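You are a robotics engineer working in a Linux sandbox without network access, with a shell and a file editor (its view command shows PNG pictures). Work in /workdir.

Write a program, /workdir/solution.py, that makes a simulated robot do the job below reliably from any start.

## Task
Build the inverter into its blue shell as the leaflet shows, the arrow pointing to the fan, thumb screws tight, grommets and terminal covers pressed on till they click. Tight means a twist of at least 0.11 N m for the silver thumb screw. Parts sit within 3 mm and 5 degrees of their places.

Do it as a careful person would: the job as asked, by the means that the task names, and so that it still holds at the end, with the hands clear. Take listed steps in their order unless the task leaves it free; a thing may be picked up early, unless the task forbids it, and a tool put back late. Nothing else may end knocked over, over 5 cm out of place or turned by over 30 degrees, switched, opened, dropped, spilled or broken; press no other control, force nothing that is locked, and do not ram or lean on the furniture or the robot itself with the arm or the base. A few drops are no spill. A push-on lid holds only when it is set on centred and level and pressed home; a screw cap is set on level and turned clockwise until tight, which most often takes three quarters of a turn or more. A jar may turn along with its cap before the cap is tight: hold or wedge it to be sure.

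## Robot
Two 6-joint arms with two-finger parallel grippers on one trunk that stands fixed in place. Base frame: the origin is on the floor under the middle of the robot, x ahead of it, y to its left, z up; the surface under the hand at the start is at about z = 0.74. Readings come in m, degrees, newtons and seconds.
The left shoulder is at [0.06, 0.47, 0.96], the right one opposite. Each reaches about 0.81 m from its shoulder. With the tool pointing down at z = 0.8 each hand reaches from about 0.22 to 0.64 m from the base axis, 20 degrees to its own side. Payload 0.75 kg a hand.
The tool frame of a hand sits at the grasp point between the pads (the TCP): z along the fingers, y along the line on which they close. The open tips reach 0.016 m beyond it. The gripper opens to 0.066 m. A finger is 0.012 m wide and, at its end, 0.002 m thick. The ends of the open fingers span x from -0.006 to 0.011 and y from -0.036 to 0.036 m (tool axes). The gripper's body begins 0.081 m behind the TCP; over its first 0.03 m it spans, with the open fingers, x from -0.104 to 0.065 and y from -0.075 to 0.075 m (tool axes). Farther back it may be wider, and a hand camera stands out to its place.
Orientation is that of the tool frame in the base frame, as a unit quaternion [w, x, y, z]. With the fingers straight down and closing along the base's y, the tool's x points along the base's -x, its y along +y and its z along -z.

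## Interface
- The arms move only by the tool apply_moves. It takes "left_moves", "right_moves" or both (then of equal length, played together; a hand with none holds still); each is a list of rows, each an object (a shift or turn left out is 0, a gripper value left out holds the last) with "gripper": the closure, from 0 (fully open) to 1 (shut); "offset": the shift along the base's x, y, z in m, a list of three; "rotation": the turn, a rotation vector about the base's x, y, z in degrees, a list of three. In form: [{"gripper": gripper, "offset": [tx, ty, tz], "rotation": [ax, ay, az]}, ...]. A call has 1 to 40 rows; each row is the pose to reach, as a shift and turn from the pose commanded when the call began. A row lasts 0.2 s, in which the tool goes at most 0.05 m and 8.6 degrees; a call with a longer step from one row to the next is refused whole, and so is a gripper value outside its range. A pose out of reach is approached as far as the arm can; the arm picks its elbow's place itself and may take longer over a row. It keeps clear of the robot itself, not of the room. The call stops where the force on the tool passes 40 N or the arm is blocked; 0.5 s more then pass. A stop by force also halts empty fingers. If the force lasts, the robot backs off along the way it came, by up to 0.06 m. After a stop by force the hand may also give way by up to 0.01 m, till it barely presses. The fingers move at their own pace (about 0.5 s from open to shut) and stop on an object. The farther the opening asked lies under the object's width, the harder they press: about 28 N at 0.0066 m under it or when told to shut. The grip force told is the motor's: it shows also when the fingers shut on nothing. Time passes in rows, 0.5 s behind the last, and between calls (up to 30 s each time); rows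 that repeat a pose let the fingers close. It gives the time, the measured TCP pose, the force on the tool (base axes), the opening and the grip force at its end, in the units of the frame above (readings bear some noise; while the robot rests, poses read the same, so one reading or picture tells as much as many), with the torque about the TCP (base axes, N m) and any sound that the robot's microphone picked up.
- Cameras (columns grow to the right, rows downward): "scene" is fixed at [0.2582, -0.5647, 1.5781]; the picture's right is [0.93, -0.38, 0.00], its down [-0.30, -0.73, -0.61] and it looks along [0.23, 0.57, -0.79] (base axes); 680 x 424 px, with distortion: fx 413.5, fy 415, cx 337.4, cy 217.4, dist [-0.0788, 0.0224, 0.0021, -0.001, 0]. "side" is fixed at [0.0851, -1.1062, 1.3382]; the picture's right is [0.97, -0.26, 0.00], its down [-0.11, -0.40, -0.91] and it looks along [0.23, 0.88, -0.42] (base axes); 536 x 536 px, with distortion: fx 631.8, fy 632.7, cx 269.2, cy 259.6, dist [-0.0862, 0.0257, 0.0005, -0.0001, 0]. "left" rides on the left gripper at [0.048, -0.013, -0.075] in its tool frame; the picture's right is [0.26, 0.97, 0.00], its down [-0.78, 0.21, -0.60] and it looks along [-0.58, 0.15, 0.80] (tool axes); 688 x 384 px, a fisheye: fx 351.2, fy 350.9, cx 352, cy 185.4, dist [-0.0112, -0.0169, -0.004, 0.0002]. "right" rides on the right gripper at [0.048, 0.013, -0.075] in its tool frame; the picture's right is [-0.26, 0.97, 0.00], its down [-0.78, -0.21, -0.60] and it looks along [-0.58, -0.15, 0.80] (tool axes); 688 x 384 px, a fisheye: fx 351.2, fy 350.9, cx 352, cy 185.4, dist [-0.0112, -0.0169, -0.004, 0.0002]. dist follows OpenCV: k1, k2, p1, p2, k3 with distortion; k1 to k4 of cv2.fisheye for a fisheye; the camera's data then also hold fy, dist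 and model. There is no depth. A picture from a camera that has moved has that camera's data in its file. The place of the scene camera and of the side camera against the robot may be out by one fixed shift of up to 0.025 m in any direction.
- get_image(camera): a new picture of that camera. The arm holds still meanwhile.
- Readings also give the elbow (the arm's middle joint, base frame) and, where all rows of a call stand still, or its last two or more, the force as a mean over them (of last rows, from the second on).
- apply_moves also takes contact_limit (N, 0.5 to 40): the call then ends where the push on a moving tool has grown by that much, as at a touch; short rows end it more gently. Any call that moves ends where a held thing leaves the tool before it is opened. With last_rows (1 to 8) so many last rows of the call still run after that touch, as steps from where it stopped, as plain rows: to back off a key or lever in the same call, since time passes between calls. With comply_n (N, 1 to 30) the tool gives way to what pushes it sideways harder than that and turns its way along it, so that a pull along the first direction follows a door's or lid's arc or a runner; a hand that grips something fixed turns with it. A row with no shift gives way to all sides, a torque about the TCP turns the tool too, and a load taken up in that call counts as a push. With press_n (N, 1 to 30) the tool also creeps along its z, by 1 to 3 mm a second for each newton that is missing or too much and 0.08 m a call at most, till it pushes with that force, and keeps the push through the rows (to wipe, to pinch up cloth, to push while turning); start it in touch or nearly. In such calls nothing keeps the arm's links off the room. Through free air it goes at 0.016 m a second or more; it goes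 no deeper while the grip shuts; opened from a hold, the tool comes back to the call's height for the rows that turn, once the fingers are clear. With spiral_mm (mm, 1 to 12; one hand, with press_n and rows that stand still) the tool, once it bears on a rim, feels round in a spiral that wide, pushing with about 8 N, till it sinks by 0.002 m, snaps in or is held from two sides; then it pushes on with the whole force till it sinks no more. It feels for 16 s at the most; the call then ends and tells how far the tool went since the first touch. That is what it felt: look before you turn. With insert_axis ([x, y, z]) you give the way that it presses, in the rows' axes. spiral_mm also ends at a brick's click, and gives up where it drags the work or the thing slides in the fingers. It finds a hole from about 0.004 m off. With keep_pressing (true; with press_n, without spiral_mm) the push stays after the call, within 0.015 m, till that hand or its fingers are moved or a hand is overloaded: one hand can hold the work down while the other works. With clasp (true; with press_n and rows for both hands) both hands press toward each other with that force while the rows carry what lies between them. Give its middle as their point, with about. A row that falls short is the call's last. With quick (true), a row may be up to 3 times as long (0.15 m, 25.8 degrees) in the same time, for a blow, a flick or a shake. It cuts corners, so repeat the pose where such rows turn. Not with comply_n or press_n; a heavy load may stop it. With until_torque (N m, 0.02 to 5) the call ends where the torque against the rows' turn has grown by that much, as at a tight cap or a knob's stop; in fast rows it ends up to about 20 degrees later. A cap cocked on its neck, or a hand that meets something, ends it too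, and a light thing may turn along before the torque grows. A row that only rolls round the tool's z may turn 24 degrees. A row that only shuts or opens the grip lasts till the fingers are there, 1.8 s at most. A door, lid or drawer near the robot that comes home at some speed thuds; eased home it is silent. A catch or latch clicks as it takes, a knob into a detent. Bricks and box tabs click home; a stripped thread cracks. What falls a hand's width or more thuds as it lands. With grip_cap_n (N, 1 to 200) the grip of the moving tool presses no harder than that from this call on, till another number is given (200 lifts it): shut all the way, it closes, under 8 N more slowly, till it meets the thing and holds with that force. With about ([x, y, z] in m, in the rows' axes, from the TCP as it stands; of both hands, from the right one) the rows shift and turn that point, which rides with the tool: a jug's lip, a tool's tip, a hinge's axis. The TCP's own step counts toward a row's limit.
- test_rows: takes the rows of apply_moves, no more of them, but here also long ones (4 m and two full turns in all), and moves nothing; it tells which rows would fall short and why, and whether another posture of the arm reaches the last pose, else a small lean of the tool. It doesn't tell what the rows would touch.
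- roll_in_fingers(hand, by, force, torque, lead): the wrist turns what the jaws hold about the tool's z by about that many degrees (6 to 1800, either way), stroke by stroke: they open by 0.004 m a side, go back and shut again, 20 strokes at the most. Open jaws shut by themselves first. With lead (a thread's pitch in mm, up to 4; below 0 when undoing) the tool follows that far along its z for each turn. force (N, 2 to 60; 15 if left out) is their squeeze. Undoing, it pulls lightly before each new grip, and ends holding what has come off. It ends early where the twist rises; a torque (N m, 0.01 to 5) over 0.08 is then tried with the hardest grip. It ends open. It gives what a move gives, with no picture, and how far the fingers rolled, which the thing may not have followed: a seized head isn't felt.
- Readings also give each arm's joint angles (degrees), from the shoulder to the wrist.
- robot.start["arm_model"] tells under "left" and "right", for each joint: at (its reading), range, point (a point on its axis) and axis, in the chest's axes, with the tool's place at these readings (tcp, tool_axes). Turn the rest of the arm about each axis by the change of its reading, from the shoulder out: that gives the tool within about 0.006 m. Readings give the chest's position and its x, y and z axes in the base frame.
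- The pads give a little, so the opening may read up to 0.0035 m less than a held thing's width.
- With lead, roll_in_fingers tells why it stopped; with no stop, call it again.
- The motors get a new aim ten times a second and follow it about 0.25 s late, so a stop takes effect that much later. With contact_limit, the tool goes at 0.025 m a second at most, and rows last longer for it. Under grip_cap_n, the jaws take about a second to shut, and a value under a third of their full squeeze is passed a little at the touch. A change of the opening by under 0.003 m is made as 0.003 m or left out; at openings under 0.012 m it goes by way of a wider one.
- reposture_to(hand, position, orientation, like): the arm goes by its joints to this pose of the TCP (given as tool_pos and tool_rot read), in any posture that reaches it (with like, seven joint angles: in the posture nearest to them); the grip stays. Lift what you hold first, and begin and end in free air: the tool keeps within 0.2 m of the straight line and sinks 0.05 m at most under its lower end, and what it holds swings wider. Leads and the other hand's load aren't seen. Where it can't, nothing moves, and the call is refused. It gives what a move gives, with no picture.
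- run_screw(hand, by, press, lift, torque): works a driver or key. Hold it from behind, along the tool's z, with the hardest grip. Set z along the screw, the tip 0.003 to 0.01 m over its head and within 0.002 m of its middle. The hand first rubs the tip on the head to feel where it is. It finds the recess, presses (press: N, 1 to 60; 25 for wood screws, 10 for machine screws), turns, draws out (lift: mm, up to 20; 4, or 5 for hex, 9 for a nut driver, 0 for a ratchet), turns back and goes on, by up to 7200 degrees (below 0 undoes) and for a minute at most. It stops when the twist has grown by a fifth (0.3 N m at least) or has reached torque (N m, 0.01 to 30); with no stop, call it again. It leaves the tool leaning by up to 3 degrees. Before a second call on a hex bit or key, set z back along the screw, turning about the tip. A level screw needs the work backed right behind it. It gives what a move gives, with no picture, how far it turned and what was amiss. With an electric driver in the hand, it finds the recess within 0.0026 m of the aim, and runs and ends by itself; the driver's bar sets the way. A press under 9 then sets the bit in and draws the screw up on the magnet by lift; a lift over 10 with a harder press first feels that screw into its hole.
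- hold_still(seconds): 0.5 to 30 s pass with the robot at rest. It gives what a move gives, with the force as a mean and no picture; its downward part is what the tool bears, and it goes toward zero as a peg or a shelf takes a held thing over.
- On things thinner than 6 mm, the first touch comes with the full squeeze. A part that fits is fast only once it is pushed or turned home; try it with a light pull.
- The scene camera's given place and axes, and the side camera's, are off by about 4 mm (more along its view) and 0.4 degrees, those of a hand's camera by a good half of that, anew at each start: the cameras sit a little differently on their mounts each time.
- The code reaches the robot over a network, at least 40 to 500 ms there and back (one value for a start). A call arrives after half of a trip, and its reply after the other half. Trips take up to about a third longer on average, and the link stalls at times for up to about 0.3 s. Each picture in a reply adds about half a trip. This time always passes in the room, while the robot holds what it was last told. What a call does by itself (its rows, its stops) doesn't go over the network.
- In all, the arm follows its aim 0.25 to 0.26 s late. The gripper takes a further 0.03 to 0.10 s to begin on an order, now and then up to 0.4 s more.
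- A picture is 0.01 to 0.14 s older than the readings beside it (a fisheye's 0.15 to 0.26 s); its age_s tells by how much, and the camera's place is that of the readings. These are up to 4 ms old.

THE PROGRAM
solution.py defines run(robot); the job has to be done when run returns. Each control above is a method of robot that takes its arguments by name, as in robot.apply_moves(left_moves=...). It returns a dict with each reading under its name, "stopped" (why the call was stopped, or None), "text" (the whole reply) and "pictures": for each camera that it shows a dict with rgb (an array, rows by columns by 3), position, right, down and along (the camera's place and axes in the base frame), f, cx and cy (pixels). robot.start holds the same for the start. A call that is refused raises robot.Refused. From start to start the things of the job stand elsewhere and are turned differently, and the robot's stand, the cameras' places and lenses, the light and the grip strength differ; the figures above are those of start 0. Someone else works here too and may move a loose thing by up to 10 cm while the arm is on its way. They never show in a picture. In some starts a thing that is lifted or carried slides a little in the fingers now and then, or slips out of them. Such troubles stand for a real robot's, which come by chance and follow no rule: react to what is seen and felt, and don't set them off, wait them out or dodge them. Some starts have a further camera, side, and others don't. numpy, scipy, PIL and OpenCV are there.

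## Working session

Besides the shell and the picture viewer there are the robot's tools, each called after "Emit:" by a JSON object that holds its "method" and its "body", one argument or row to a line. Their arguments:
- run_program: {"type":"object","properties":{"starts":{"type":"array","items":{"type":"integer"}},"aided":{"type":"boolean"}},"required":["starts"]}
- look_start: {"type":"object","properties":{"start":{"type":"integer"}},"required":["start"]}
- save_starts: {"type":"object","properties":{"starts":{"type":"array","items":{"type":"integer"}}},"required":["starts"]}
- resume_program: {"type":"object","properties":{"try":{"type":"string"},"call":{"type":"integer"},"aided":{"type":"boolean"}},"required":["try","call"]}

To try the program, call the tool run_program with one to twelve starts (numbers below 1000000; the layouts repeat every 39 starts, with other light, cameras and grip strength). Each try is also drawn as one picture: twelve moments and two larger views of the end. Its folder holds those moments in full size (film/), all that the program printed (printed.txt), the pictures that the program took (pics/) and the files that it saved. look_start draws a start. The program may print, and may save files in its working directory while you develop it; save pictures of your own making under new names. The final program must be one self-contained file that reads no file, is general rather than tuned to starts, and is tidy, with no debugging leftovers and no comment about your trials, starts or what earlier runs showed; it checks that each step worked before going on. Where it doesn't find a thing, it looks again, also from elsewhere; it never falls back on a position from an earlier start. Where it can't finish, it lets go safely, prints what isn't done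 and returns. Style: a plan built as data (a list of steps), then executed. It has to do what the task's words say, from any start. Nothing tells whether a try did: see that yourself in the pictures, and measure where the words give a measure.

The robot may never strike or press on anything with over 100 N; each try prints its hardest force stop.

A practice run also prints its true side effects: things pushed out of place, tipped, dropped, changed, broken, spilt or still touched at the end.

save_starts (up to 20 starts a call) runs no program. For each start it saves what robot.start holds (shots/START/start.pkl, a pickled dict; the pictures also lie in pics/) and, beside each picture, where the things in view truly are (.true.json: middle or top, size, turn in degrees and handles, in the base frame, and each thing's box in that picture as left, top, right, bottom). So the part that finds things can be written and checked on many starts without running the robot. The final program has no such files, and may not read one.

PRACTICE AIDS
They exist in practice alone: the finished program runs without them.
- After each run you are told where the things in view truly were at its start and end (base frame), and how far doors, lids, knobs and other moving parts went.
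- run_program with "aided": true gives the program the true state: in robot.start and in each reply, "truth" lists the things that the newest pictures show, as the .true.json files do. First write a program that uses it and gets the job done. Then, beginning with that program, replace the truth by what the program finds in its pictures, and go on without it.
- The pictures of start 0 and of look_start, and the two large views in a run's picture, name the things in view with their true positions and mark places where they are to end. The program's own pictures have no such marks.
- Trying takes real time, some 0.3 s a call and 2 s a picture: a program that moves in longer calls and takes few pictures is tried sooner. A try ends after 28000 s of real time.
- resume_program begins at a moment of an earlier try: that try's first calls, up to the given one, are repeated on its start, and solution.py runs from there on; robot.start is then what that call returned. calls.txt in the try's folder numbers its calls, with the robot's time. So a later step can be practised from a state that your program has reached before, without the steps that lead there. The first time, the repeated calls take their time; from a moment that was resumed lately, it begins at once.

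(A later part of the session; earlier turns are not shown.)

```bash
cd /workdir && cat src/f_arm.py src/g_world.py src/h_arm.py
```

```text
# ---------------------------------------------------------------- the arms

UPPER_ARM, FOREARM, WRIST = np.hypot(0.3, 0.06), 0.3, 0.2
CROOK = np.degrees(np.arctan2(0.06, 0.3))
JOINT_RANGE = np.array([[-60, -90, 14, -150, 8, -163], [120, 66, 165, 150, 118, 163]])
POINTING_DOWN = turn(Y, 180)


class Chain:
    """The geometry of one arm. Joints are in degrees: waist, shoulder, elbow, forearm roll, pitch, roll."""

    def __init__(self, side):
        self.sense = 1 if side == "right" else -1
        self.shoulder = np.array([0.06, -0.47 * self.sense, 0.96])

    def links(self, q):
        """The frames just after each joint, and last the tool's."""
        frames = [pose(self.shoulder) @ turn(Z, self.sense * q[0])]
        for length, axis, angle in ((0, Y, q[1] + CROOK), (UPPER_ARM, Y, q[2] - CROOK), (FOREARM, Z, self.sense * q[3]),
                                    (0, Y, q[4]), (0, Z, self.sense * q[5]), (WRIST, Z, 0)):
            frames.append(frames[-1] @ shift(z=length) @ turn(axis, angle))
        return frames

    def forward(self, q):
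        return self.links(q)[-1]

    def jacobian(self, q):
        """The tool's shift (m) and turn (radians) in base axes for each degree of each joint."""
        *frames, tool = self.links(q)
        axes = np.array([T[:3, 1] if k in (1, 2, 4) else self.sense * T[:3, 2] for k, T in enumerate(frames)])
        arms = tool[:3, 3] - np.array([T[:3, 3] for T in frames])
        return np.radians(np.c_[np.cross(axes, arms), axes].T)

    def inverse(self, T):
        """The joints for a pose, or for each of many; NaN where it is out of reach."""
        x, y, z = np.moveaxis(T[..., :3, 3] - WRIST * T[..., :3, 2] - self.shoulder, -1, 0)
        span = np.sqrt(x * x + y * y + z * z)
        span = np.where((span > 0.1) & (span < UPPER_ARM + FOREARM), span, np.nan)
        waist = np.arctan2(y, x)
        lean = np.arctan2(np.hypot(x, y), z) - np.arccos((UPPER_ARM ** 2 + span ** 2 - FOREARM ** 2) / (2 * UPPER_ARM * span))
        bend = np.pi - np.arccos((UPPER_ARM ** 2 + FOREARM ** 2 - span ** 2) / (2 * UPPER_ARM * FOREARM))
        rx, ry, rz = np.moveaxis(T[..., :3, :3], (-2, -1), (0, 1))
        rx, ry = np.cos(waist) * rx + np.sin(waist) * ry, np.cos(waist) * ry - np.sin(waist) * rx
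        rx, rz = np.cos(lean + bend) * rx - np.sin(lean + bend) * rz, np.cos(lean + bend) * rz + np.sin(lean + bend) * rx
        q = np.degrees(np.stack([self.sense * waist, lean, bend, self.sense * np.arctan2(ry[2], rx[2]),
                                 np.arccos(np.clip(rz[2], -1, 1)), self.sense * np.arctan2(rz[1], -rz[0])], -1))
        q += (0, -CROOK, CROOK, 0, 0, 0)
        return np.where(((q >= JOINT_RANGE[0]) & (q <= JOINT_RANGE[1])).all(axis=-1, keepdims=True), q, np.nan)


def lag(chain, q):
    """By how many degrees weight leaves each joint off its aim, and by how many friction holds it back."""
    _, shoulder, elbow, wrist, _, _, tool = (np.hypot(*(T[:2, 3] - chain.shoulder[:2])) for T in chain.links(q))
    upper, fore, hand = elbow - shoulder, wrist - elbow, tool - wrist
    return (np.array([0, 0.27 + 3.15 * upper + 2.25 * fore + 0.6 * hand, 1.3 * fore - 0.1, 0, 0, 0]),
            np.array([0.19, 0.6 + 1.7 * upper + 0.95 * fore + 0.6 * hand, 0.38 + 0.35 * fore, 0.29, 0.32, 0.27]))


# ---------------------------------------------------------------- what is known of where things are

class Belief:
    """The joint covariance of the errors of all frames (an extended Kalman filter)."""

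    def __init__(self):
        self.frames, self.P = [], np.zeros((0, 0))

    def learn(self, slope, before, change, after):
        """Take in that a twist with this slope and the covariance `before` was found to be `change`, within `after`."""
        gain = self.P @ slope.T @ np.linalg.inv(before)
        self.P = self.P - gain @ (before - after) @ gain.T
        self.P = (self.P + self.P.T) / 2
        for frame, step in zip(self.frames, (gain @ change).reshape(-1, 6)):
            frame.correct(step)


class Frame:
    """An uncertain pose `T` in a parent frame, or in the base frame. Its error is a twist in its own axes."""

    def __init__(self, belief, parent, T, spread):
        self.belief, self.parent, self.T = belief, parent, T
        self.slot = slice(len(belief.P), len(belief.P) + 6)
        belief.frames.append(self)
        belief.P = block_diag(belief.P, spread)

    @property
    def pose(self):
        return self.parent.pose @ self.T if self.parent else self.T

    def slope(self, against=None):
        """How the errors of all frames show in this one's pose, or in its pose against another frame."""
        H = adjoint(inv(self.T)) @ self.parent.slope() if self.parent else np.zeros((6, len(self.belief.P)))
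        H[:, self.slot] += np.eye(6)
        return H - adjoint(inv(self.pose) @ against.pose) @ against.slope() if against else H

    def spread(self, against=None):
        H = self.slope(against)
        return H @ self.belief.P @ H.T

    def correct(self, step):
        self.T = self.T @ untwist(step)

    def loosen(self, spread, kept=1.0):
        """Let the frame have moved by `spread`, keeping only a share of its earlier error."""
        P = self.belief.P
        P[self.slot] *= kept
        P[:, self.slot] *= kept
        P[self.slot, self.slot] += spread

    def put(self, parent, T, spread):
        self.parent, self.T = parent, T
        self.loosen(spread, 0.0)

    def attach(self, parent):
        """From now on ride with another frame."""
        A = np.eye(len(self.belief.P))
        A[self.slot] = self.slope(parent)
        self.belief.P = A @ self.belief.P @ A.T
        self.T = inv(parent.pose) @ self.pose if parent else self.pose
        self.parent = parent


class Joints(Frame):
    """The tool's pose by the joints' readings `q`, each of which is off by an unknown `offset`."""

    def __init__(self, belief, chain, q):
        super().__init__(belief, None, None, np.diag(np.array([1.0, 0.5, 0.7, 2.5, 1.2, 2.5]) ** 2))
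        self.chain, self.q, self.offset = chain, q, np.zeros(6)

    @property
    def pose(self):
        return self.chain.forward(self.q + self.offset)

    def slope(self, against=None):
        H = np.zeros((6, len(self.belief.P)))
        H[:, self.slot] = adjoint(pose(R=self.pose[:3, :3].T)) @ self.chain.jacobian(self.q + self.offset)
        return H

    def correct(self, step):
        self.offset = self.offset + step


class Thing(Frame):
    """`rest` tells how a thing lies while it is loose, `seat` where in the case it has been built in."""

    def __init__(self, belief, kind):
        super().__init__(belief, None, shift(z=-1), doubt(0, 0))
        self.kind, self.shape, self.name = kind, kind.shape, kind.name
        self.rest = self.seat = self.last_seen = None
        self.watched = True

    @property
    def lost(self):
        return self.rest is None and self.parent is None

    @property
    def middle(self):
        return apply(self.pose, self.shape.middle)

    def leeway(self, mm, degrees):
        """A covariance in the thing's own axes from spreads along and about the base's axes."""
        spread = carried(pose(R=self.pose[:3, :3].T), doubt(mm, degrees))
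        if self.kind.small:
            spread[5], spread[:, 5] = 0, 0
        return spread

    def play(self):
        """How far a touch may have shifted the thing."""
        if self.parent:
            return self.leeway(1.5, 2)
        return self.leeway([6, 6, 0], [0, 0, 10 if self.kind.small else 3])

    def lie(self, T, rest, mm, degrees):
        """Take the thing to rest about here, give or take a shift on the bench and a turn about the vertical."""
        self.parent, self.T, self.rest = None, T, rest
        self.loosen(self.leeway([mm, mm, rest.rise], [rest.lean, rest.lean, degrees]), 0.0)

    def lose(self):
        self.last_seen, self.rest = self.middle, None
        self.put(None, shift(z=-1), doubt(0, 0))

    def respin(self, S):
        """Turn the thing's frame by a turn under which it looks the same."""
        P, A = self.belief.P, adjoint(inv(S))
        P[self.slot] = A @ P[self.slot]
        P[:, self.slot] = P[:, self.slot] @ A.T
        self.T = self.T @ S


def measure(view, frame, shape, hidden_by=(), least=0.4, floor=doubt(0.15, 0.12), jolt=None):
    """Fit a shape where its frame is believed to be, and learn from the fit if that is a good one.

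    `jolt` is a covariance by which the frame may have moved unnoticed. Returns the fit, and whether it was believed.
    """
    view.T = view.frame.pose
    guess, slope = frame.pose, frame.slope(view.frame)
    spread = slope @ frame.belief.P @ slope.T + floor
    points = shape.corners[::max(1, len(shape.corners) // 24)]

    def fit_within(spread):
        sway = np.sqrt([np.trace(carried(shift(*-p), spread)[:3, :3]) for p in points])
        pixels = np.median(sway * view.f[0] / np.linalg.norm(apply(guess, points) - view.T[:3, 3], axis=1))
        return fit_shape(view, shape, guess, spread, [r for r in (40, 28, 20, 14, 10) if r < 2.5 * pixels] + [6, 4, 2, 2], hidden_by)

    fit = fit_within(spread)
    if jolt is not None and fit.cover < 0.8:
        other = fit_within(spread + jolt)
        if other.cover > max(least, fit.cover + 0.12) and other.seen > 0.7 * fit.seen:
            frame.loosen(jolt)
            fit, spread = other, spread + jolt
    change = twist(inv(guess) @ fit.T)
    believed = fit.cover >= least and fit.seen >= 12 and change @ np.linalg.solve(spread, change) < 30
    if believed:
        frame.belief.learn(slope, spread, change, fit.spread)
        view.T = view.frame.pose
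    return fit, believed


# ---------------------------------------------------------------- driving an arm

STIFFNESS = np.array([2.4, 4.6, 4.0, 0.7, 2.3, 0.15])  # N m for each degree
JUMP = np.array([0.18, 0.2, 0.3, 0.25, 0.45, 0.35])  # degrees by which each joint slips as it breaks free
CHANCE = np.random.default_rng(0)


class Arm:
    """One arm. `q` is where its joints are read, `aim` where they were told to go, `tool` where the fingers truly are."""

    def __init__(self, robot, side, belief):
        self.robot, self.side, self.chain = robot, side, Chain(side)
        self.joints = Joints(belief, self.chain, np.delete(robot.start[side + "_joint angles"], 2))
        self.tool = Frame(belief, self.joints, np.eye(4), doubt(0.8, 0.3))
        self.read(robot.start)
        mount = inv(self.chain.forward(self.q)) @ View(robot.start["pictures"][side]).T
        self.camera = Frame(belief, self.tool, mount, doubt([2.5, 2.5, 4.0], 0.25))
        self.aim, self.aim_known = self.q.copy(), False
        self.bias, self.drag = np.zeros(6), np.zeros(6)
        self.load = self.leg = self.partner = None
        self.greys, self.clockwise = [], self.chain.sense * np.eye(6)[5]

    @property
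    def q(self):
        return self.joints.q

    def read(self, reply):
        self.reply = reply
        self.gap = reply[self.side + "_finger_gap"] / MM
        self.force, self.moment = (np.array(reply[self.side + key]) for key in ("_contact_force", "_moment"))
        w, x, y, z = reply[self.side + "_tool_rot"]
        self.note(pose(reply[self.side + "_tool_pos"], Rotation.from_quat([x, y, z, w]).as_matrix()),
                  np.delete(reply[self.side + "_joint angles"], 2))

    def note(self, T, q):
        """Take in the tool's pose as read. What the offsets leave unexplained fades as the posture changes."""
        for _ in range(2):
            J = self.chain.jacobian(q) / np.array([1e-4] * 3 + [1e-3] * 3)[:, None]
            now = self.chain.forward(q)
            miss = np.r_[(T - now)[:3, 3] / 1e-4, now[:3, :3] @ twist(inv(now) @ T)[3:] / 1e-3]
            q = q + np.linalg.solve(J.T @ J + np.eye(6) / 0.1 ** 2, J.T @ miss)
        moved = norm((q - self.q) * (1, 1, 1, 0.5, 0.5, 0.3))
        kept = np.exp(-moved / 40)
        self.tool.T = untwist(kept * twist(self.tool.T))
        self.tool.loosen((1 - kept ** 2) * doubt(0.9, 0.35) + min(1.0, moved) * doubt(0.12, 0.05), kept)
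        self.joints.q = q

    def joints_for_all(self, poses):
        """The readings at which the fingers truly have each of these poses; NaN where they cannot."""
        return self.chain.inverse(poses @ inv(self.tool.T)) - self.joints.offset

    def joints_for(self, T):
        q = self.joints_for_all(T)
        return None if np.isnan(q[0]) else q

    def reach(self, T):
        q = self.joints_for(T)
        if q is None:
            raise Trouble("a place is out of the %s arm's reach" % self.side)
        return q

    def pose_at(self, q):
        return self.chain.forward(q + self.joints.offset) @ self.tool.T

    # ---- moving

    def lead(self, q, strain):
        """The aim that holds joints at q against weight, with a share of each one's friction (-1 to 1) taken up."""
        sag, friction = lag(self.chain, q)
        return q - sag - self.bias + (friction + self.drag) * strain

    def aims_for(self, path):
        """The aims that take the joints along a path, and leave them at its end with no strain."""
        aims, q, strain = [], self.q, np.zeros(6)
        for goal in path:
            strain, q = np.clip(strain + (goal - q) / 0.1, -1, 1), goal
            aims.append(self.lead(goal, strain))
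        return aims + [aims[-1], self.lead(q, 0)]

    def rows_for(self, aims):
        first, rows = self.chain.forward(self.aim), []
        for T in map(self.chain.forward, aims):
            rows.append({"offset": (T - first)[:3, 3].tolist(), "rotation": np.degrees(twist(T @ inv(first))[3:]).tolist()})
        return rows

    def play(self, aims, gap=None, **options):
        """Send joint aims as rows, splitting those that are too long."""
        steps = []
        for a, b in zip([self.aim] + list(aims), aims):
            metres, degrees = gap_between(self.chain.forward(a), self.chain.forward(b))
            rows = max(metres / 0.046, degrees / 8.0) if (a - b)[:5].any() else abs(a - b)[5] / 22.0
            steps += list(np.linspace(a, b, 2 + int(rows))[1:])
        while steps:
            now, steps = steps[:40], steps[40:]
            rows = self.rows_for(now)
            if gap is not None:
                rows = [dict(row, gripper=float(np.clip(1 - gap / FINGER_TRAVEL, 0, 1))) for row in rows]
            self.read(self.robot.apply_moves(**{self.side + "_moves": rows}, **options))
            self.aim = np.array(now[-1])
            if self.reply["stopped"]:
                for arm in (self, self.partner):
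                    arm.read(self.reply)
                    arm.aim, arm.aim_known = arm.lead(arm.q, 0), False
                raise Stopped("the %s hand was %s" % (self.side, self.reply["stopped"]))

    def relax(self):
        """Stay here, and press on nothing."""
        self.play([self.lead(self.q, 0)] * 2)

    def unload(self):
        self.load, self.bias, self.drag = None, np.zeros(6), np.zeros(6)

    @property
    def clicked(self):
        return any(line.startswith("heard") and ("snap" in line or "click" in line) for line in self.reply["text"].splitlines())

    def steer(self, path, gap=None, free=True):
        """Take the joints along a path. In free air, what they fall short by is allowed for from then on."""
        start = self.q
        self.play(self.aims_for(path), gap)
        if free:
            late = path[-1] - ([start] + list(path))[len(path) // 2]
            sure = (np.abs(late) > 0.3) & (late * (path[-1] - start) > 0)
            miss = self.q - path[-1]
            self.bias += np.where(sure, np.where(np.abs(miss) > 0.4, 0.8, 0.35) * miss, 0)

    def line(self, goal, pace=0.025):
        """Joints along the straight line to a pose, slowing towards its end."""
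        start = self.tool.pose
        metres, degrees = gap_between(start, goal)
        whole = left = max(metres, degrees * 4 * MM, 0.1 * MM)
        path = []
        while left > 0:
            left = max(0.0, left - np.clip(0.45 * left, 0.8 * MM, pace))
            path.append(self.reach(blend(start, goal, 1 - left / whole)))
        return path

    def glide(self, goal, gap=None, pace=0.025, free=True):
        self.steer(self.line(goal, pace), gap, free)

    def draw_back(self, distance):
        self.glide(self.tool.pose @ shift(z=-distance), pace=0.012, free=False)

    def leverage(self, spot):
        """The twist of a frame on the tool for each degree of each joint, and the joint that best moves it along its z."""
        J = adjoint(inv(self.tool.T @ spot)) @ self.joints.slope()[:, self.joints.slot]
        return J, max((0, 1, 2, 4), key=lambda j: abs(unit(J[:3, j])[2]))

    def nudge(self, step):
        """Move joints by a little, and learn from how far they got."""
        goal, way = self.q + step, np.sign(step)
        count = int(np.clip(np.abs(step).max() / 0.25, 1, 5))
        self.play([self.lead(q, way) for q in np.linspace(self.q, goal, count + 1)[1:]] + [self.lead(goal, way), self.lead(goal, 0)])
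        miss = np.clip(self.q - goal, -1, 1) * np.abs(way)
        self.bias += 0.35 * miss
        self.drag = np.clip(self.drag - 0.25 * miss * way, -0.15, 0.8)

    def settle(self, goal, spot, slack, short=0.0, tries=10):
        """Bring a frame on the tool to `short` above its goal, on the arc by which `advance` goes there.

        `slack` is the miss that will do, in mm and degrees. Joints slip by jumps, so this takes some tries.
        Returns the miss that is left, in units of the slack.
        """
        scale = np.r_[np.array(slack[:3]) * MM, np.radians(slack[3:])]
        for k in range(tries + 1):
            J, joint = self.leverage(spot)
            slide = np.eye(6) - np.outer(J[:, joint] / J[2, joint] * (1, 1, 0, 1, 1, 1), np.eye(6)[2]) * (short > 0)
            miss = (slide @ twist(inv(self.tool.pose @ spot) @ goal) + (0, 0, short, 0, 0, 0)) / scale
            if np.abs(miss).max() < 1 + 0.1 * k or k == tries:
                return np.abs(miss).max()
            J = slide @ J / scale[:, None]
            moving = CHANCE.random((3000, 6)) < 0.5
            A = J * moving[:, None]
            steps = np.linalg.solve(A.transpose(0, 2, 1) @ A + 0.3 * np.eye(6), (miss @ A)[..., None])[..., 0]
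            steps += moving * CHANCE.normal(size=steps.shape) * JUMP * CHANCE.random((len(steps), 1))
            steps[np.abs(steps) < 0.7 * JUMP] = 0
            cost = ((miss - steps @ J.T) ** 2).sum(axis=1) + (steps != 0) @ (0.2 * JUMP * np.linalg.norm(J, axis=0)) ** 2
            self.nudge(steps[np.argmin(cost + 0.3 * (steps ** 2).sum(axis=1) + 1e3 * ~steps.any(axis=1))])

    def advance(self, spot, distance):
        """Move a frame on the tool down its z by one joint alone, which keeps it truest."""
        J, joint = self.leverage(spot)
        self.play(self.aims_for(np.linspace(self.q, self.q - np.eye(6)[joint] * distance / J[2, joint], 4)[1:]))

    def swing_to(self, q):
        """Go to joints through free air by an absolute order, after which the aim is known."""
        aim = self.lead(q, np.clip((q - self.q) / 0.5, -1, 1))
        T = self.chain.forward(aim)
        x, y, z, w = Rotation.from_matrix(T[:3, :3]).as_quat()
        self.read(self.robot.reposture_to(hand=self.side, position=T[:3, 3].tolist(), orientation=[w, x, y, z],
                                          like=np.insert(aim, 2, 0).tolist()))
        self.aim, self.aim_known = aim, True

    def grip(self, gap, **options):
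        """Open or shut the fingers to a gap in mm."""
        self.play([self.aim] * 2, gap, **options)

    def yielding(self, force, point):
        """By how many degrees the aims must lead the joints for a force (base axes) at a point of the tool (tool axes)."""
        J = np.degrees(self.chain.jacobian(self.q + self.joints.offset))
        return J.T @ np.r_[force, np.cross(self.tool.pose[:3, :3] @ point, force)] / STIFFNESS

    # ---- seeing

    def take(self, picture):
        """A picture of this hand's camera, placed as well as is known, with the fingers masked."""
        view = View(picture, self.greys)
        view.arm, view.reply, view.q = self, self.reply, self.q
        view.frame, view.T = self.camera, self.camera.pose
        width, height = view.size
        rays = view.rays(np.stack(np.meshgrid(np.arange(1, width, 3), np.arange(1, height, 3)), -1))
        own = self.camera.T
        hidden = (fingers(round(self.gap * 2) / 2).cast(own[:3, 3], rays @ own[:3, :3].T)[1] >= 0) | (rays[:, 2] < 0.5)
        hidden = cv2.resize(hidden.reshape((height + 1) // 3, -1).astype(np.uint8), (width, height), interpolation=cv2.INTER_NEAREST)
        view.clear = 1 - cv2.dilate(hidden, np.ones((5, 5), np.uint8))
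        return view

    def picture(self):
        return self.robot.get_image(camera=self.side)["pictures"][self.side]

    def sight_fingers(self, picture):
        """Find how the camera sits on the hand from the open fingers in its picture. Tells whether they were seen."""
        view = View(picture)
        view.frame = self.camera
        return measure(view, self.tool, fingers(round(self.gap * 2) / 2), floor=doubt(0.1, 0.1), least=0.3)[1]
```

```bash
cd /workdir && cat src/i_cell.py src/j_find.py src/k_survey.py
```

```text
# ---------------------------------------------------------------- the robot at its bench

EASY = np.array([30, 10, 80, 0, 80, 0])
PARKED = np.array([8, -14, 121, 0, 73, 0])
SLIP = carried(pose(PINCH), doubt([2.5, 0.3, 2.5], [1, 8, 1]))  # how a held part may slide, in the tool frame
GAZES = np.array([turn(Z, b) @ turn(Y, 180 - s) @ turn(Z, r) for s in (8, 20, 32, 44) for b in range(0, 360, 20) for r in range(0, 360, 20)])


def hand(gap):
    return [(fingers(round(gap)), np.eye(4)), (HAND_BODY, np.eye(4))]


def room(pieces, T, scenery, far=0.01):
    """How far the pieces (shapes and their poses in a frame at T) keep from the scenery, up to `far`."""
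    for (shape, own), (other, there) in itertools.product(pieces, scenery):
        if far > -0.01:
            far = min(far, separation(shape, T @ own, other, there, max(far, 0.0)))
    return far


def headroom(pieces, T):
    """How far the pieces keep above the bench."""
    return min(apply(T @ own, shape.corners)[:, 2].min() for shape, own in pieces) - TABLE


def effort(arm, T):
    """How much harder than at ease it is for an arm to work at each of many tool poses; infinite where it cannot."""
    _, _, elbow, twisted, pitch, roll = np.moveaxis(arm.joints_for_all(T), -1, 0)
    over = np.maximum(0, [(48 - elbow) / 20, (elbow - 145) / 15, (35 - pitch) / 18, (pitch - 105) / 12,
                          (abs(twisted) - 45) / 45, (abs(roll) - 130) / 25])
    motor = T[..., :3, :] @ (-0.11, 0, -0.116, 1)
    on_deck = (motor[..., 0] < 0.22) & (motor[..., 2] < 0.885)
    return np.where((elbow > 22) & (T[..., 2, 2] < -0.35) & ~on_deck, (over ** 2).sum(axis=0), np.inf)


def spaced(arm, stops):
    """Joints in steps of one row along straight runs between the stops, easing off at both ends."""
    stops = np.array(stops)
    fine = np.vstack([np.linspace(a, b, 8, endpoint=False) for a, b in zip(stops, stops[1:])] + [stops[-1]])
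    poses = [arm.chain.forward(q) for q in fine]
    rows = np.cumsum([0] + [max(np.divide(gap_between(a, b), (0.035, 7.0))) + 1e-6 for a, b in zip(poses, poses[1:])])
    marks = np.linspace(0, rows[-1], int(rows[-1]) + 2)[1:]
    marks = np.r_[marks[0] / 3, marks[:-1], marks[-1] - marks[0] * np.array([0.45, 0.15, 0])]
    return list(np.array([np.interp(marks, rows, column) for column in fine.T]).T)


class Cell:
    """The arms, the things, and the ways of the hands between them."""

    def __init__(self, robot):
        self.robot, self.belief, self.things = robot, Belief(), []
        self.bench = Frame(self.belief, None, np.eye(4), doubt(0, 0))
        self.arms = [Arm(robot, side, self.belief) for side in ("left", "right")]
        self.arms[0].partner, self.arms[1].partner = self.arms[::-1]
        self.bounds = []

    def add(self, kind):
        self.things.append(Thing(self.belief, kind))
        return self.things[-1]

    def all(self, kind):
        return [t for t in self.things if t.kind is kind]

    def one(self, kind):
        return self.all(kind)[0]

    def riders(self, thing):
        """A thing and all that is built into it."""
        return [thing] + [r for t in self.things if t.parent is thing for r in self.riders(t)]

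    def scenery(self, without=()):
        """The shapes and poses of all that a hand may run into."""
        return [(t.shape, t.pose) for t in self.things if t not in without and t.pose[2, 3] > 0] + self.bounds[1:] + [(DECK, np.eye(4))]

    # ---- looking

    def observe(self, arm, *doubted):
        """Take a picture and measure the things near the hand in it. The load and the `doubted` may have shifted."""
        view = arm.take(arm.picture())
        self.measure_in(view, self.things, doubted)
        return view

    def measure_in(self, view, things, doubted=()):
        eye, load = view.frame.pose[:3, 3], view.arm.load
        view.fits, view.missed = {}, {}
        for thing in sorted(things, key=lambda t: (t is not load, t not in doubted, -t.shape.radius)):
            ray, size = thing.middle - eye, thing.shape.radius
            if thing.watched and norm(ray) < 0.3 + size and angle_between(ray, view.T[:3, 2]) < 60 + np.degrees(size / norm(ray)):
                jolt = carried(inv(thing.T), SLIP) if thing is load else thing.play() if thing in doubted else None
                fit, believed = measure(view, thing, thing.shape, self.screening(thing, eye), thing.kind.least, jolt=jolt)
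                (view.fits if believed else view.missed)[thing] = fit

    def screening(self, thing, eye):
        """The things that may stand between the eye and this one."""
        ray, screens = thing.middle - eye, []
        for other in self.things:
            to = other.middle - eye
            aside = norm(to - ray * np.clip(to @ ray / (ray @ ray), 0, 1))
            if other is not thing and other.watched and aside < other.shape.radius + thing.shape.radius:
                screens.append((other.shape, other.pose))
        return screens

    def look_at(self, target, distance, *doubted, unlike=None, arms=None):
        """Observe a point from the easiest free place; with `unlike`, from another side than in that picture."""
        options = []
        for arm in arms or self.arms:
            eyes = pose(target) @ GAZES @ shift(z=-distance)
            T = eyes @ turn(X, -10) @ inv(arm.camera.T)
            q = arm.joints_for_all(T)
            cost = effort(arm, T) + (np.arccos(-GAZES[:, 2, 2]) / 0.44) ** 2 + (((q - arm.q) / (200, 200, 200, 90, 200, 200)) ** 2).sum(axis=1)
            cost += (arm.load is not None) * 1e3 + (self.bounds == []) * 1e3 * np.maximum(0, T[:, 0, 3] - 0.57)
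            if unlike is not None:
                cost += 4 * np.maximum(0, 1 - np.linalg.norm(eyes[:, :3, 3] - unlike.T[:3, 3], axis=1) / (0.7 * distance))
            options += [(cost[k], arm, T[k]) for k in np.argsort(cost)[:150] if cost[k] < 100]
        for _, arm, T in sorted(options, key=lambda option: option[0]):
            if headroom(hand(FINGER_TRAVEL), T) > 0.035 and room(hand(FINGER_TRAVEL), T, self.scenery(), 0.02) > 0.015:
                self.travel(arm, T, None if arm.load else FINGER_TRAVEL)
                return self.observe(arm, *doubted)
        raise Blind("there is no place to look from")

    # ---- moving

    def route(self, arm, goal, gap):
        """Joints by which the hand and its load get to a goal through free air."""
        other = arm.partner
        scenery = self.scenery(self.riders(arm.load) if arm.load else ()) + [(shape, other.tool.pose) for shape, _ in hand(other.gap)]
        pieces = hand(max(gap, arm.gap)) + ([(arm.load.shape, arm.load.T)] if arm.load else [])

        def room_at(q):
            T = arm.pose_at(q)
            return room(pieces, T, scenery, min(0.02, headroom(pieces, T)))

        def raised(q, height):
            T = arm.pose_at(q)
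            inward = unit((arm.chain.shoulder - T[:3, 3]) * (1, 1, 0))
            tries = (arm.joints_for(pose(height * (Z + k * inward)) @ T) for k in (0, 0.4, 0.8, -0.6))
            return next((r for r in tries if r is not None and room_at(r) > min(0.012, room_at(q))), q)

        start, best = arm.q, (-1.0, None)
        ends = room_at(start), room_at(goal)
        tops = [arm.pose_at(q)[2, 3] for q in (start, goal)]
        for level, via in [(z, []) for z in (0, 0.83, 0.86, 0.89, 0.93, 0.98)] + [(z, [EASY]) for z in (0.9, 1.0)]:
            stops = [raised(q, level - z) if level > z + 0.01 else q for q, z in zip((start, goal), tops)]
            between = [np.r_[(start + goal)[0] / 2, q[1:3] - 15, q[3:5], (start + goal)[5] / 2] for q in via]
            path = spaced(arm, [start, stops[0]] + between + [stops[1], goal])
            worst = 1.0
            for k, q in enumerate(path[:-1]):
                need = min(0.015, ends[0] + 0.002 * k, ends[1] + 0.002 * (len(path) - 2 - k)) - MM
                worst = min(worst, room_at(q) - need)
                if worst < best[0]:
                    break
            if worst >= 0:
                return path
            best = max(best, (worst, path), key=lambda pair: pair[0])
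        if best[0] < -0.008:
            raise Trouble("the %s hand has no free way" % arm.side)
        return best[1]

    def travel(self, arm, T, gap=None):
        """Take a hand to a pose, round all that is known to be in the way."""
        goal = arm.reach(T)
        if arm.partner.load is None:
            self.park(arm.partner)
        self.go(arm, goal, gap)

    def go(self, arm, goal, gap=None):
        if not arm.aim_known:
            arm.swing_to(arm.q)
        arm.steer(self.route(arm, goal, gap or arm.gap), gap)

    def park(self, arm):
        if np.abs(arm.q - PARKED)[:5].max() > 5:
            self.go(arm, np.r_[PARKED[:5], arm.q[5] / 2])


# ---------------------------------------------------------------- finding things in pictures

Match = namedtuple("Match", "score gain T rest")
TELLING = ("yellow", "red", "copper", "brass")


class Chart:
    """A grid on a level of the base frame, onto which pictures are laid as if seen from above."""

    def __init__(self, centre, half, step):
        self.step = step
        x, y = (c + step * np.arange(-round(h / step), round(h / step) + 1) for c, h in zip(centre, np.ones(2) * half))
        self.points = np.stack([*np.meshgrid(x, y, indexing="ij"), np.full((len(x), len(y)), centre[2])], -1).astype(np.float32)

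    def cells(self, points):
        return (points[..., :2] - self.points[0, 0, :2]) / self.step

    def lay(self, view, hidden=(), rim=3 * MM):
        """Where the grid falls in a picture, and what each cell is worth: less from afar, nothing where a `hidden` shape covers or shades it."""
        eye = view.T[:3, 3]
        uv = view.project(self.points)
        height = eye[2] - self.points[0, 0, 2]
        covered = np.zeros(uv.shape[:2], np.uint8)
        for shape, T in hidden:
            for solid in shape.solids:
                corners = apply(T, solid.corners)
                rays = np.vstack([corners, corners * (1, 1, 0) + TABLE * Z]) - eye
                shadow = self.cells(eye - rays * height / np.minimum(rays[:, 2:], -0.03))
                cv2.fillConvexPoly(covered, cv2.convexHull(shadow[:, ::-1].round().astype(np.int32)), 1)
        covered = cv2.dilate(covered, np.ones((2 * round(rim / self.step) + 1,) * 2))
        worth = view.sample(view.clear, uv) * (1 - covered) * (height ** 2 / ((self.points - eye) ** 2).sum(axis=-1)) ** 2
        return uv, np.float32(worth)

    def blur(self, image, width):
        return cv2.GaussianBlur(image, (0, 0), width / self.step)

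    def share(self, views, paint, hidden=()):
        """How much of each cell has a paint, over all pictures."""
        total = weight = np.float32(0)
        for view in views:
            uv, worth = self.lay(view, hidden)
            if worth.max() > 0.05:
                total, weight = total + worth * view.sample(view.shows(paint), uv) / 255, weight + worth
        return total / (weight + 0.05) + np.zeros(self.points.shape[:2], np.float32)

    def peaks(self, image, apart, count):
        """The places of the highest values."""
        image, found = image.copy(), []
        for _ in range(count):
            i, j = np.unravel_index(image.argmax(), image.shape)
            if image[i, j] > 0.05:
                found.append(self.points[i, j].astype(float))
                cv2.circle(image, (int(j), int(i)), round(apart / self.step), 0, -1)
        return found


def evidence(view, paint, uv):
    """For (1) or against (-1) a paint at some pixels. Bare bench speaks against it most."""
    like, bench = (view.sample(view.shows(p), uv) / np.float32(255) for p in (paint, "bench"))
    return like - (1 - like) * (0.25 + 0.75 * bench)


def match(views, shape, rests, at, hidden=()):
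    """The resting pose near a point in which a shape best explains the best few pictures, or None."""
    step = float(np.clip(shape.radius / 18, 0.8 * MM, 5 * MM))
    margin = round((0.45 * shape.radius + 4 * MM) / step)
    chart = Chart(at, 1.25 * shape.radius + margin * step, step)
    inner = (slice(margin, -margin),) * 2
    laid = [(view, *chart.lay(view, hidden, 0)) for view in views if norm(view.T[:3, 3] - at) < 0.45]
    laid = [(view.T[:3, 3], worth, {p: worth * evidence(view, p, uv) for p in set(shape.paints) - {"", "any"}})
            for view, uv, worth in sorted(laid, key=lambda one: -one[2][inner].sum())[:3]]
    points, best = chart.points[inner], None
    for rest in rests if laid else ():
        for T in spins(np.eye(4), rest.turns):
            T = shift(at[0], at[1], TABLE) @ T @ rest.T
            T[:2, 3] += at[:2] - apply(T, shape.middle)[:2]
            gain, most = 0, 0
            for eye, worth, votes in laid:
                solid = shape.cast(apply(inv(T), eye), unit(points.reshape(-1, 3) - eye) @ T[:3, :3])[1]
                paints = shape.paints[solid].reshape(points.shape[:2])
                stencils = {p: np.float32(paints == p) * (3 if p in TELLING and p != shape.paints[0] else 1) for p in votes}
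                own = sum(cv2.matchTemplate(votes[p], stencils[p], cv2.TM_CCORR) for p in votes)
                gain = gain + (own + 3 * cv2.dilate(own, np.ones((2 * round(1.6 * MM / step) + 1,) * 2))) / 4
                most = most + cv2.matchTemplate(worth + np.float32(0.05), sum(stencils.values()), cv2.TM_CCORR)
            i, j = np.unravel_index(gain.argmax(), gain.shape)
            if best is None or gain[i, j] * step ** 2 > best.gain:
                best = Match(gain[i, j] / most[i, j], gain[i, j] * step ** 2, shift((i - margin) * step, (j - margin) * step) @ T, rest)
    return best


def without_lines(image, length):
    """An image less the straight streaks in it that are at least so many cells long."""
    streaks, half = 0, length // 2
    for angle in np.radians(np.arange(0, 180, 12)):
        end = np.round(half * np.array([np.cos(angle), np.sin(angle)])).astype(int)
        line = cv2.line(np.zeros((2 * half + 1,) * 2, np.uint8), (half - end).tolist(), (half + end).tolist(), 1)
        streaks = np.maximum(streaks, cv2.morphologyEx(image, cv2.MORPH_OPEN, line))
    return image - streaks


def search(views, kind, centre, half, hidden=(), count=1):
    """The best matches for a kind of thing within an area, the best first."""
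    size, found = kind.shape.radius, []
    chart = Chart(np.r_[centre[:2], TABLE + apply(kind.rests[0].T, kind.shape.middle)[2]], half, np.clip(size / 8, 1.5 * MM, 6 * MM))
    share = chart.blur(chart.share(views, kind.shape.paints[0], hidden), size / 8)
    if kind.small:
        share = without_lines(share, round(3.5 * size / chart.step))
    share = chart.blur(cv2.morphologyEx(share, cv2.MORPH_OPEN, np.ones((1 + round(7 * MM / chart.step),) * 2)), size / 3)
    matches = [match(views, kind.shape, kind.rests, spot, hidden) for spot in chart.peaks(share, 1.2 * size, count + 1 + 3 * (size < 0.04))]
    for one in sorted(filter(None, matches), key=lambda m: -m.gain * max(m.score, 0)):
        if all(norm((one.T - other.T)[:2, 3]) > 0.9 * size for other in found):
            found.append(one)
    return found


def largest_patch(mask):
    count, labels, stats, _ = cv2.connectedComponentsWithStats(np.uint8(mask))
    return labels == 1 + stats[1:, cv2.CC_STAT_AREA].argmax() if count > 1 else None


def find_bounds(views):
    """Where the bench ends, as a flat shape of what lies round it, and where the leaflet stands; each with its pose."""
    chart = Chart((0.52, 0, TABLE), (0.38, 0.75), 4 * MM)
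    top = largest_patch(cv2.morphologyEx(np.uint8(chart.share(views, "bench") > 0.5), cv2.MORPH_OPEN, np.ones((4, 4))))
    if top is None:
        raise Trouble("the bench is not to be seen")
    x, y = (np.where(top, chart.points[..., k], np.nan) / MM for k in (0, 1))
    near = np.percentile(np.nanmin(x[:, top.any(axis=0)], axis=0), 25)
    rows = y[top.any(axis=1)][3:90]
    right, left = np.percentile(np.nanmin(rows, axis=1), 8), np.percentile(np.nanmax(rows, axis=1), 85)
    bounds = [(Shape([box(*sides, (-1, 0), "any") for sides in (
        ((0, near), (-900, 900)), ((0, 1000), (-900, right)), ((0, 1000), (left, 900)))], 20.0), shift(z=TABLE))]
    paper = (chart.share(views, "paper", bounds) > 0.4) & (chart.points[..., 0] > near * MM + 0.3)
    paper = largest_patch(cv2.morphologyEx(np.uint8(paper), cv2.MORPH_CLOSE, np.ones((5, 5))))
    if paper is not None and paper.sum() > 100:
        corners = cv2.approxPolyDP(cv2.convexHull(chart.points[paper][:, :2].copy()), 0.012, True)[:, 0]
        sides = [(a, b) for a, b in zip(corners, np.roll(corners, -1, axis=0)) if abs(wrap(heading(b - a) + 90)) < 30]
        for a, b in sorted(sides, key=lambda side: -norm(side[1] - side[0]))[:1]:
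            bounds.append((leaflet(), flat(*(a + b) / 2, heading(b - a) + 90)))
    return bounds


# ---------------------------------------------------------------- looking over the bench

TOUR = [(0.28, 0.46), (0.28, 0.26), (0.28, 0.06), (0.47, 0.06), (0.47, 0.26), (0.47, 0.46), (0.65, 0.4), (0.65, 0.22), (0.63, 0.04)]
WHOLE_BENCH = (0.48, 0.0), (0.31, 0.58)


def calibrate(cell):
    """Find how each camera sits on its hand, and park the arms."""
    for arm in cell.arms:
        seen = arm.sight_fingers(cell.robot.start["pictures"][arm.side])
        arm.swing_to(PARKED)
        if not (seen or arm.sight_fingers(arm.picture())):
            raise Trouble("the %s camera does not show its fingers" % arm.side)


def tour(cell):
    """Pictures of the whole bench, from each hand over its own half."""
    views = []
    for arm, (x, y) in itertools.product(cell.arms, TOUR):
        with suppress(Blind):
            views.append(cell.look_at((x, -y * arm.chain.sense, TABLE), 0.25, arms=[arm]))
    return views


def revisit(cell, views, things):
    """Measure things in earlier pictures, which also tells better where those were taken from."""
    present = [arm.reply for arm in cell.arms]
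    for view in views:
        view.arm.read(view.reply)
        cell.measure_in(view, things)
    for arm, reply in zip(cell.arms, present):
        arm.read(reply)
    for view in views:
        view.T = view.arm.chain.forward(view.q + view.arm.joints.offset) @ view.arm.camera.T


def known(cell, kind):
    """What is not to be mistaken for a kind of thing: all that has been found, but for what it may lie on."""
    under = cell.all(STRIP) if kind.small else cell.all(STAND) if kind in (LINER, PAD) else cell.all(RACK) if kind in (FAN, OUTLET) else []
    return cell.scenery(under)[:-1] + cell.bounds[:1]


def oriented(views, kind, T):
    """A pose or its reverse, whichever the pictures show the thing's marks for."""
    def marks(T):
        places, half, paint = kind.marks
        return sum(Chart(p, half * MM, MM).share(views, paint).mean() for p in apply(T, np.array(places) * MM))

    return max(spins(T, 2), key=marks) if kind.marks else T


def inspect(cell, thing, kind, spot):
    """Look closely whether a lost thing lies at a spot, and how; from another side too if one picture leaves doubt."""
    views, strip = [], cell.one(STRIP)
    rests = thing.kind.rests if strip.shape.depth(apply(inv(strip.pose), [spot]))[0] < 0 else kind.rests
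    with suppress(Blind):
        while len(views) < 2:
            views.append(cell.look_at(spot, 0.14 + 0.8 * kind.shape.radius, unlike=views[0] if views else None))
            found = match(views, kind.shape, rests, spot, known(cell, thing.kind))
            if found is None or found.score < kind.sure:
                continue
            thing.lie(oriented(views, kind, found.T), found.rest, 2, 10)
            cell.measure_in(views[-1], cell.riders(thing))
            if max([fit.cover for fit in views[-1].fits.values()], default=0) > kind.least + (0.3 if len(views) == 1 else 0.1):
                return
            thing.lose()


def find(cell, views, kind, centre, half):
    """Look for the lost things of a kind in an area of some pictures. Tells whether all have been found."""
    lost = [t for t in cell.all(kind) if t.lost]
    solids = [Solid(apply(inv(lost[0].pose) @ t.pose, s.corners) / MM, s.paint) for t in cell.riders(lost[0]) for s in t.shape.solids]
    whole = replace(kind, shape=Shape(solids), rests=kind.rests[:1] if kind is SCREW else kind.rests)
    for found in search(views, whole, centre, half, known(cell, kind), len(lost)):
        if lost and found.score > kind.sure / 2:
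            inspect(cell, lost[0], whole, apply(found.T, kind.shape.middle))
            lost = [t for t in lost if t.lost]
    return not lost


def seek(cell, thing):
    """Find a lost thing again: near where it was last seen, or else anywhere on the bench."""
    views = []
    with suppress(Blind):
        while thing.last_seen is not None and len(views) < 2:
            spot = np.r_[thing.last_seen[:2], TABLE]
            views.append(cell.look_at(spot, 0.26, unlike=views[0] if views else None))
            if find(cell, views, thing.kind, spot, 0.13):
                return
    find(cell, views + tour(cell), thing.kind, *WHOLE_BENCH)
    if thing.lost:
        raise Trouble("the %s is nowhere to be seen" % thing.name)


def survey(cell):
    """Find all things: the large ones, by which the cameras are placed, then the small ones."""
    views = tour(cell)
    for kinds in ((LOWER, UPPER, LINER), (BOARD, FAN, OUTLET, RACK, STAND, STRIP)):
        cell.bounds = find_bounds(views)
        things = [cell.add(kind) for kind in kinds]
        for thing in things:
            held = {RACK: FAN, STAND: LINER}.get(thing.kind)
            area = (cell.one(held).middle, 0.08) if held else WHOLE_BENCH
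            for found in search(views, thing.kind, *area, known(cell, thing.kind))[:1]:
                if found.score > thing.kind.sure:
                    thing.lie(oriented(views, thing.kind, found.T), found.rest, 10, 5)
        revisit(cell, views, things)
        for thing in things:
            if not (thing.lost or thing.kind in (RACK, STAND) or any(thing in view.fits for view in views)):
                thing.lose()
    for kind in (PAD, RED_COVER, BLACK_COVER, GROMMET, SCREW):
        for _ in range(kind.count):
            cell.add(kind)
        find(cell, views, kind, *WHOLE_BENCH)
    cell.one(LOWER).seat = np.eye(4)
```

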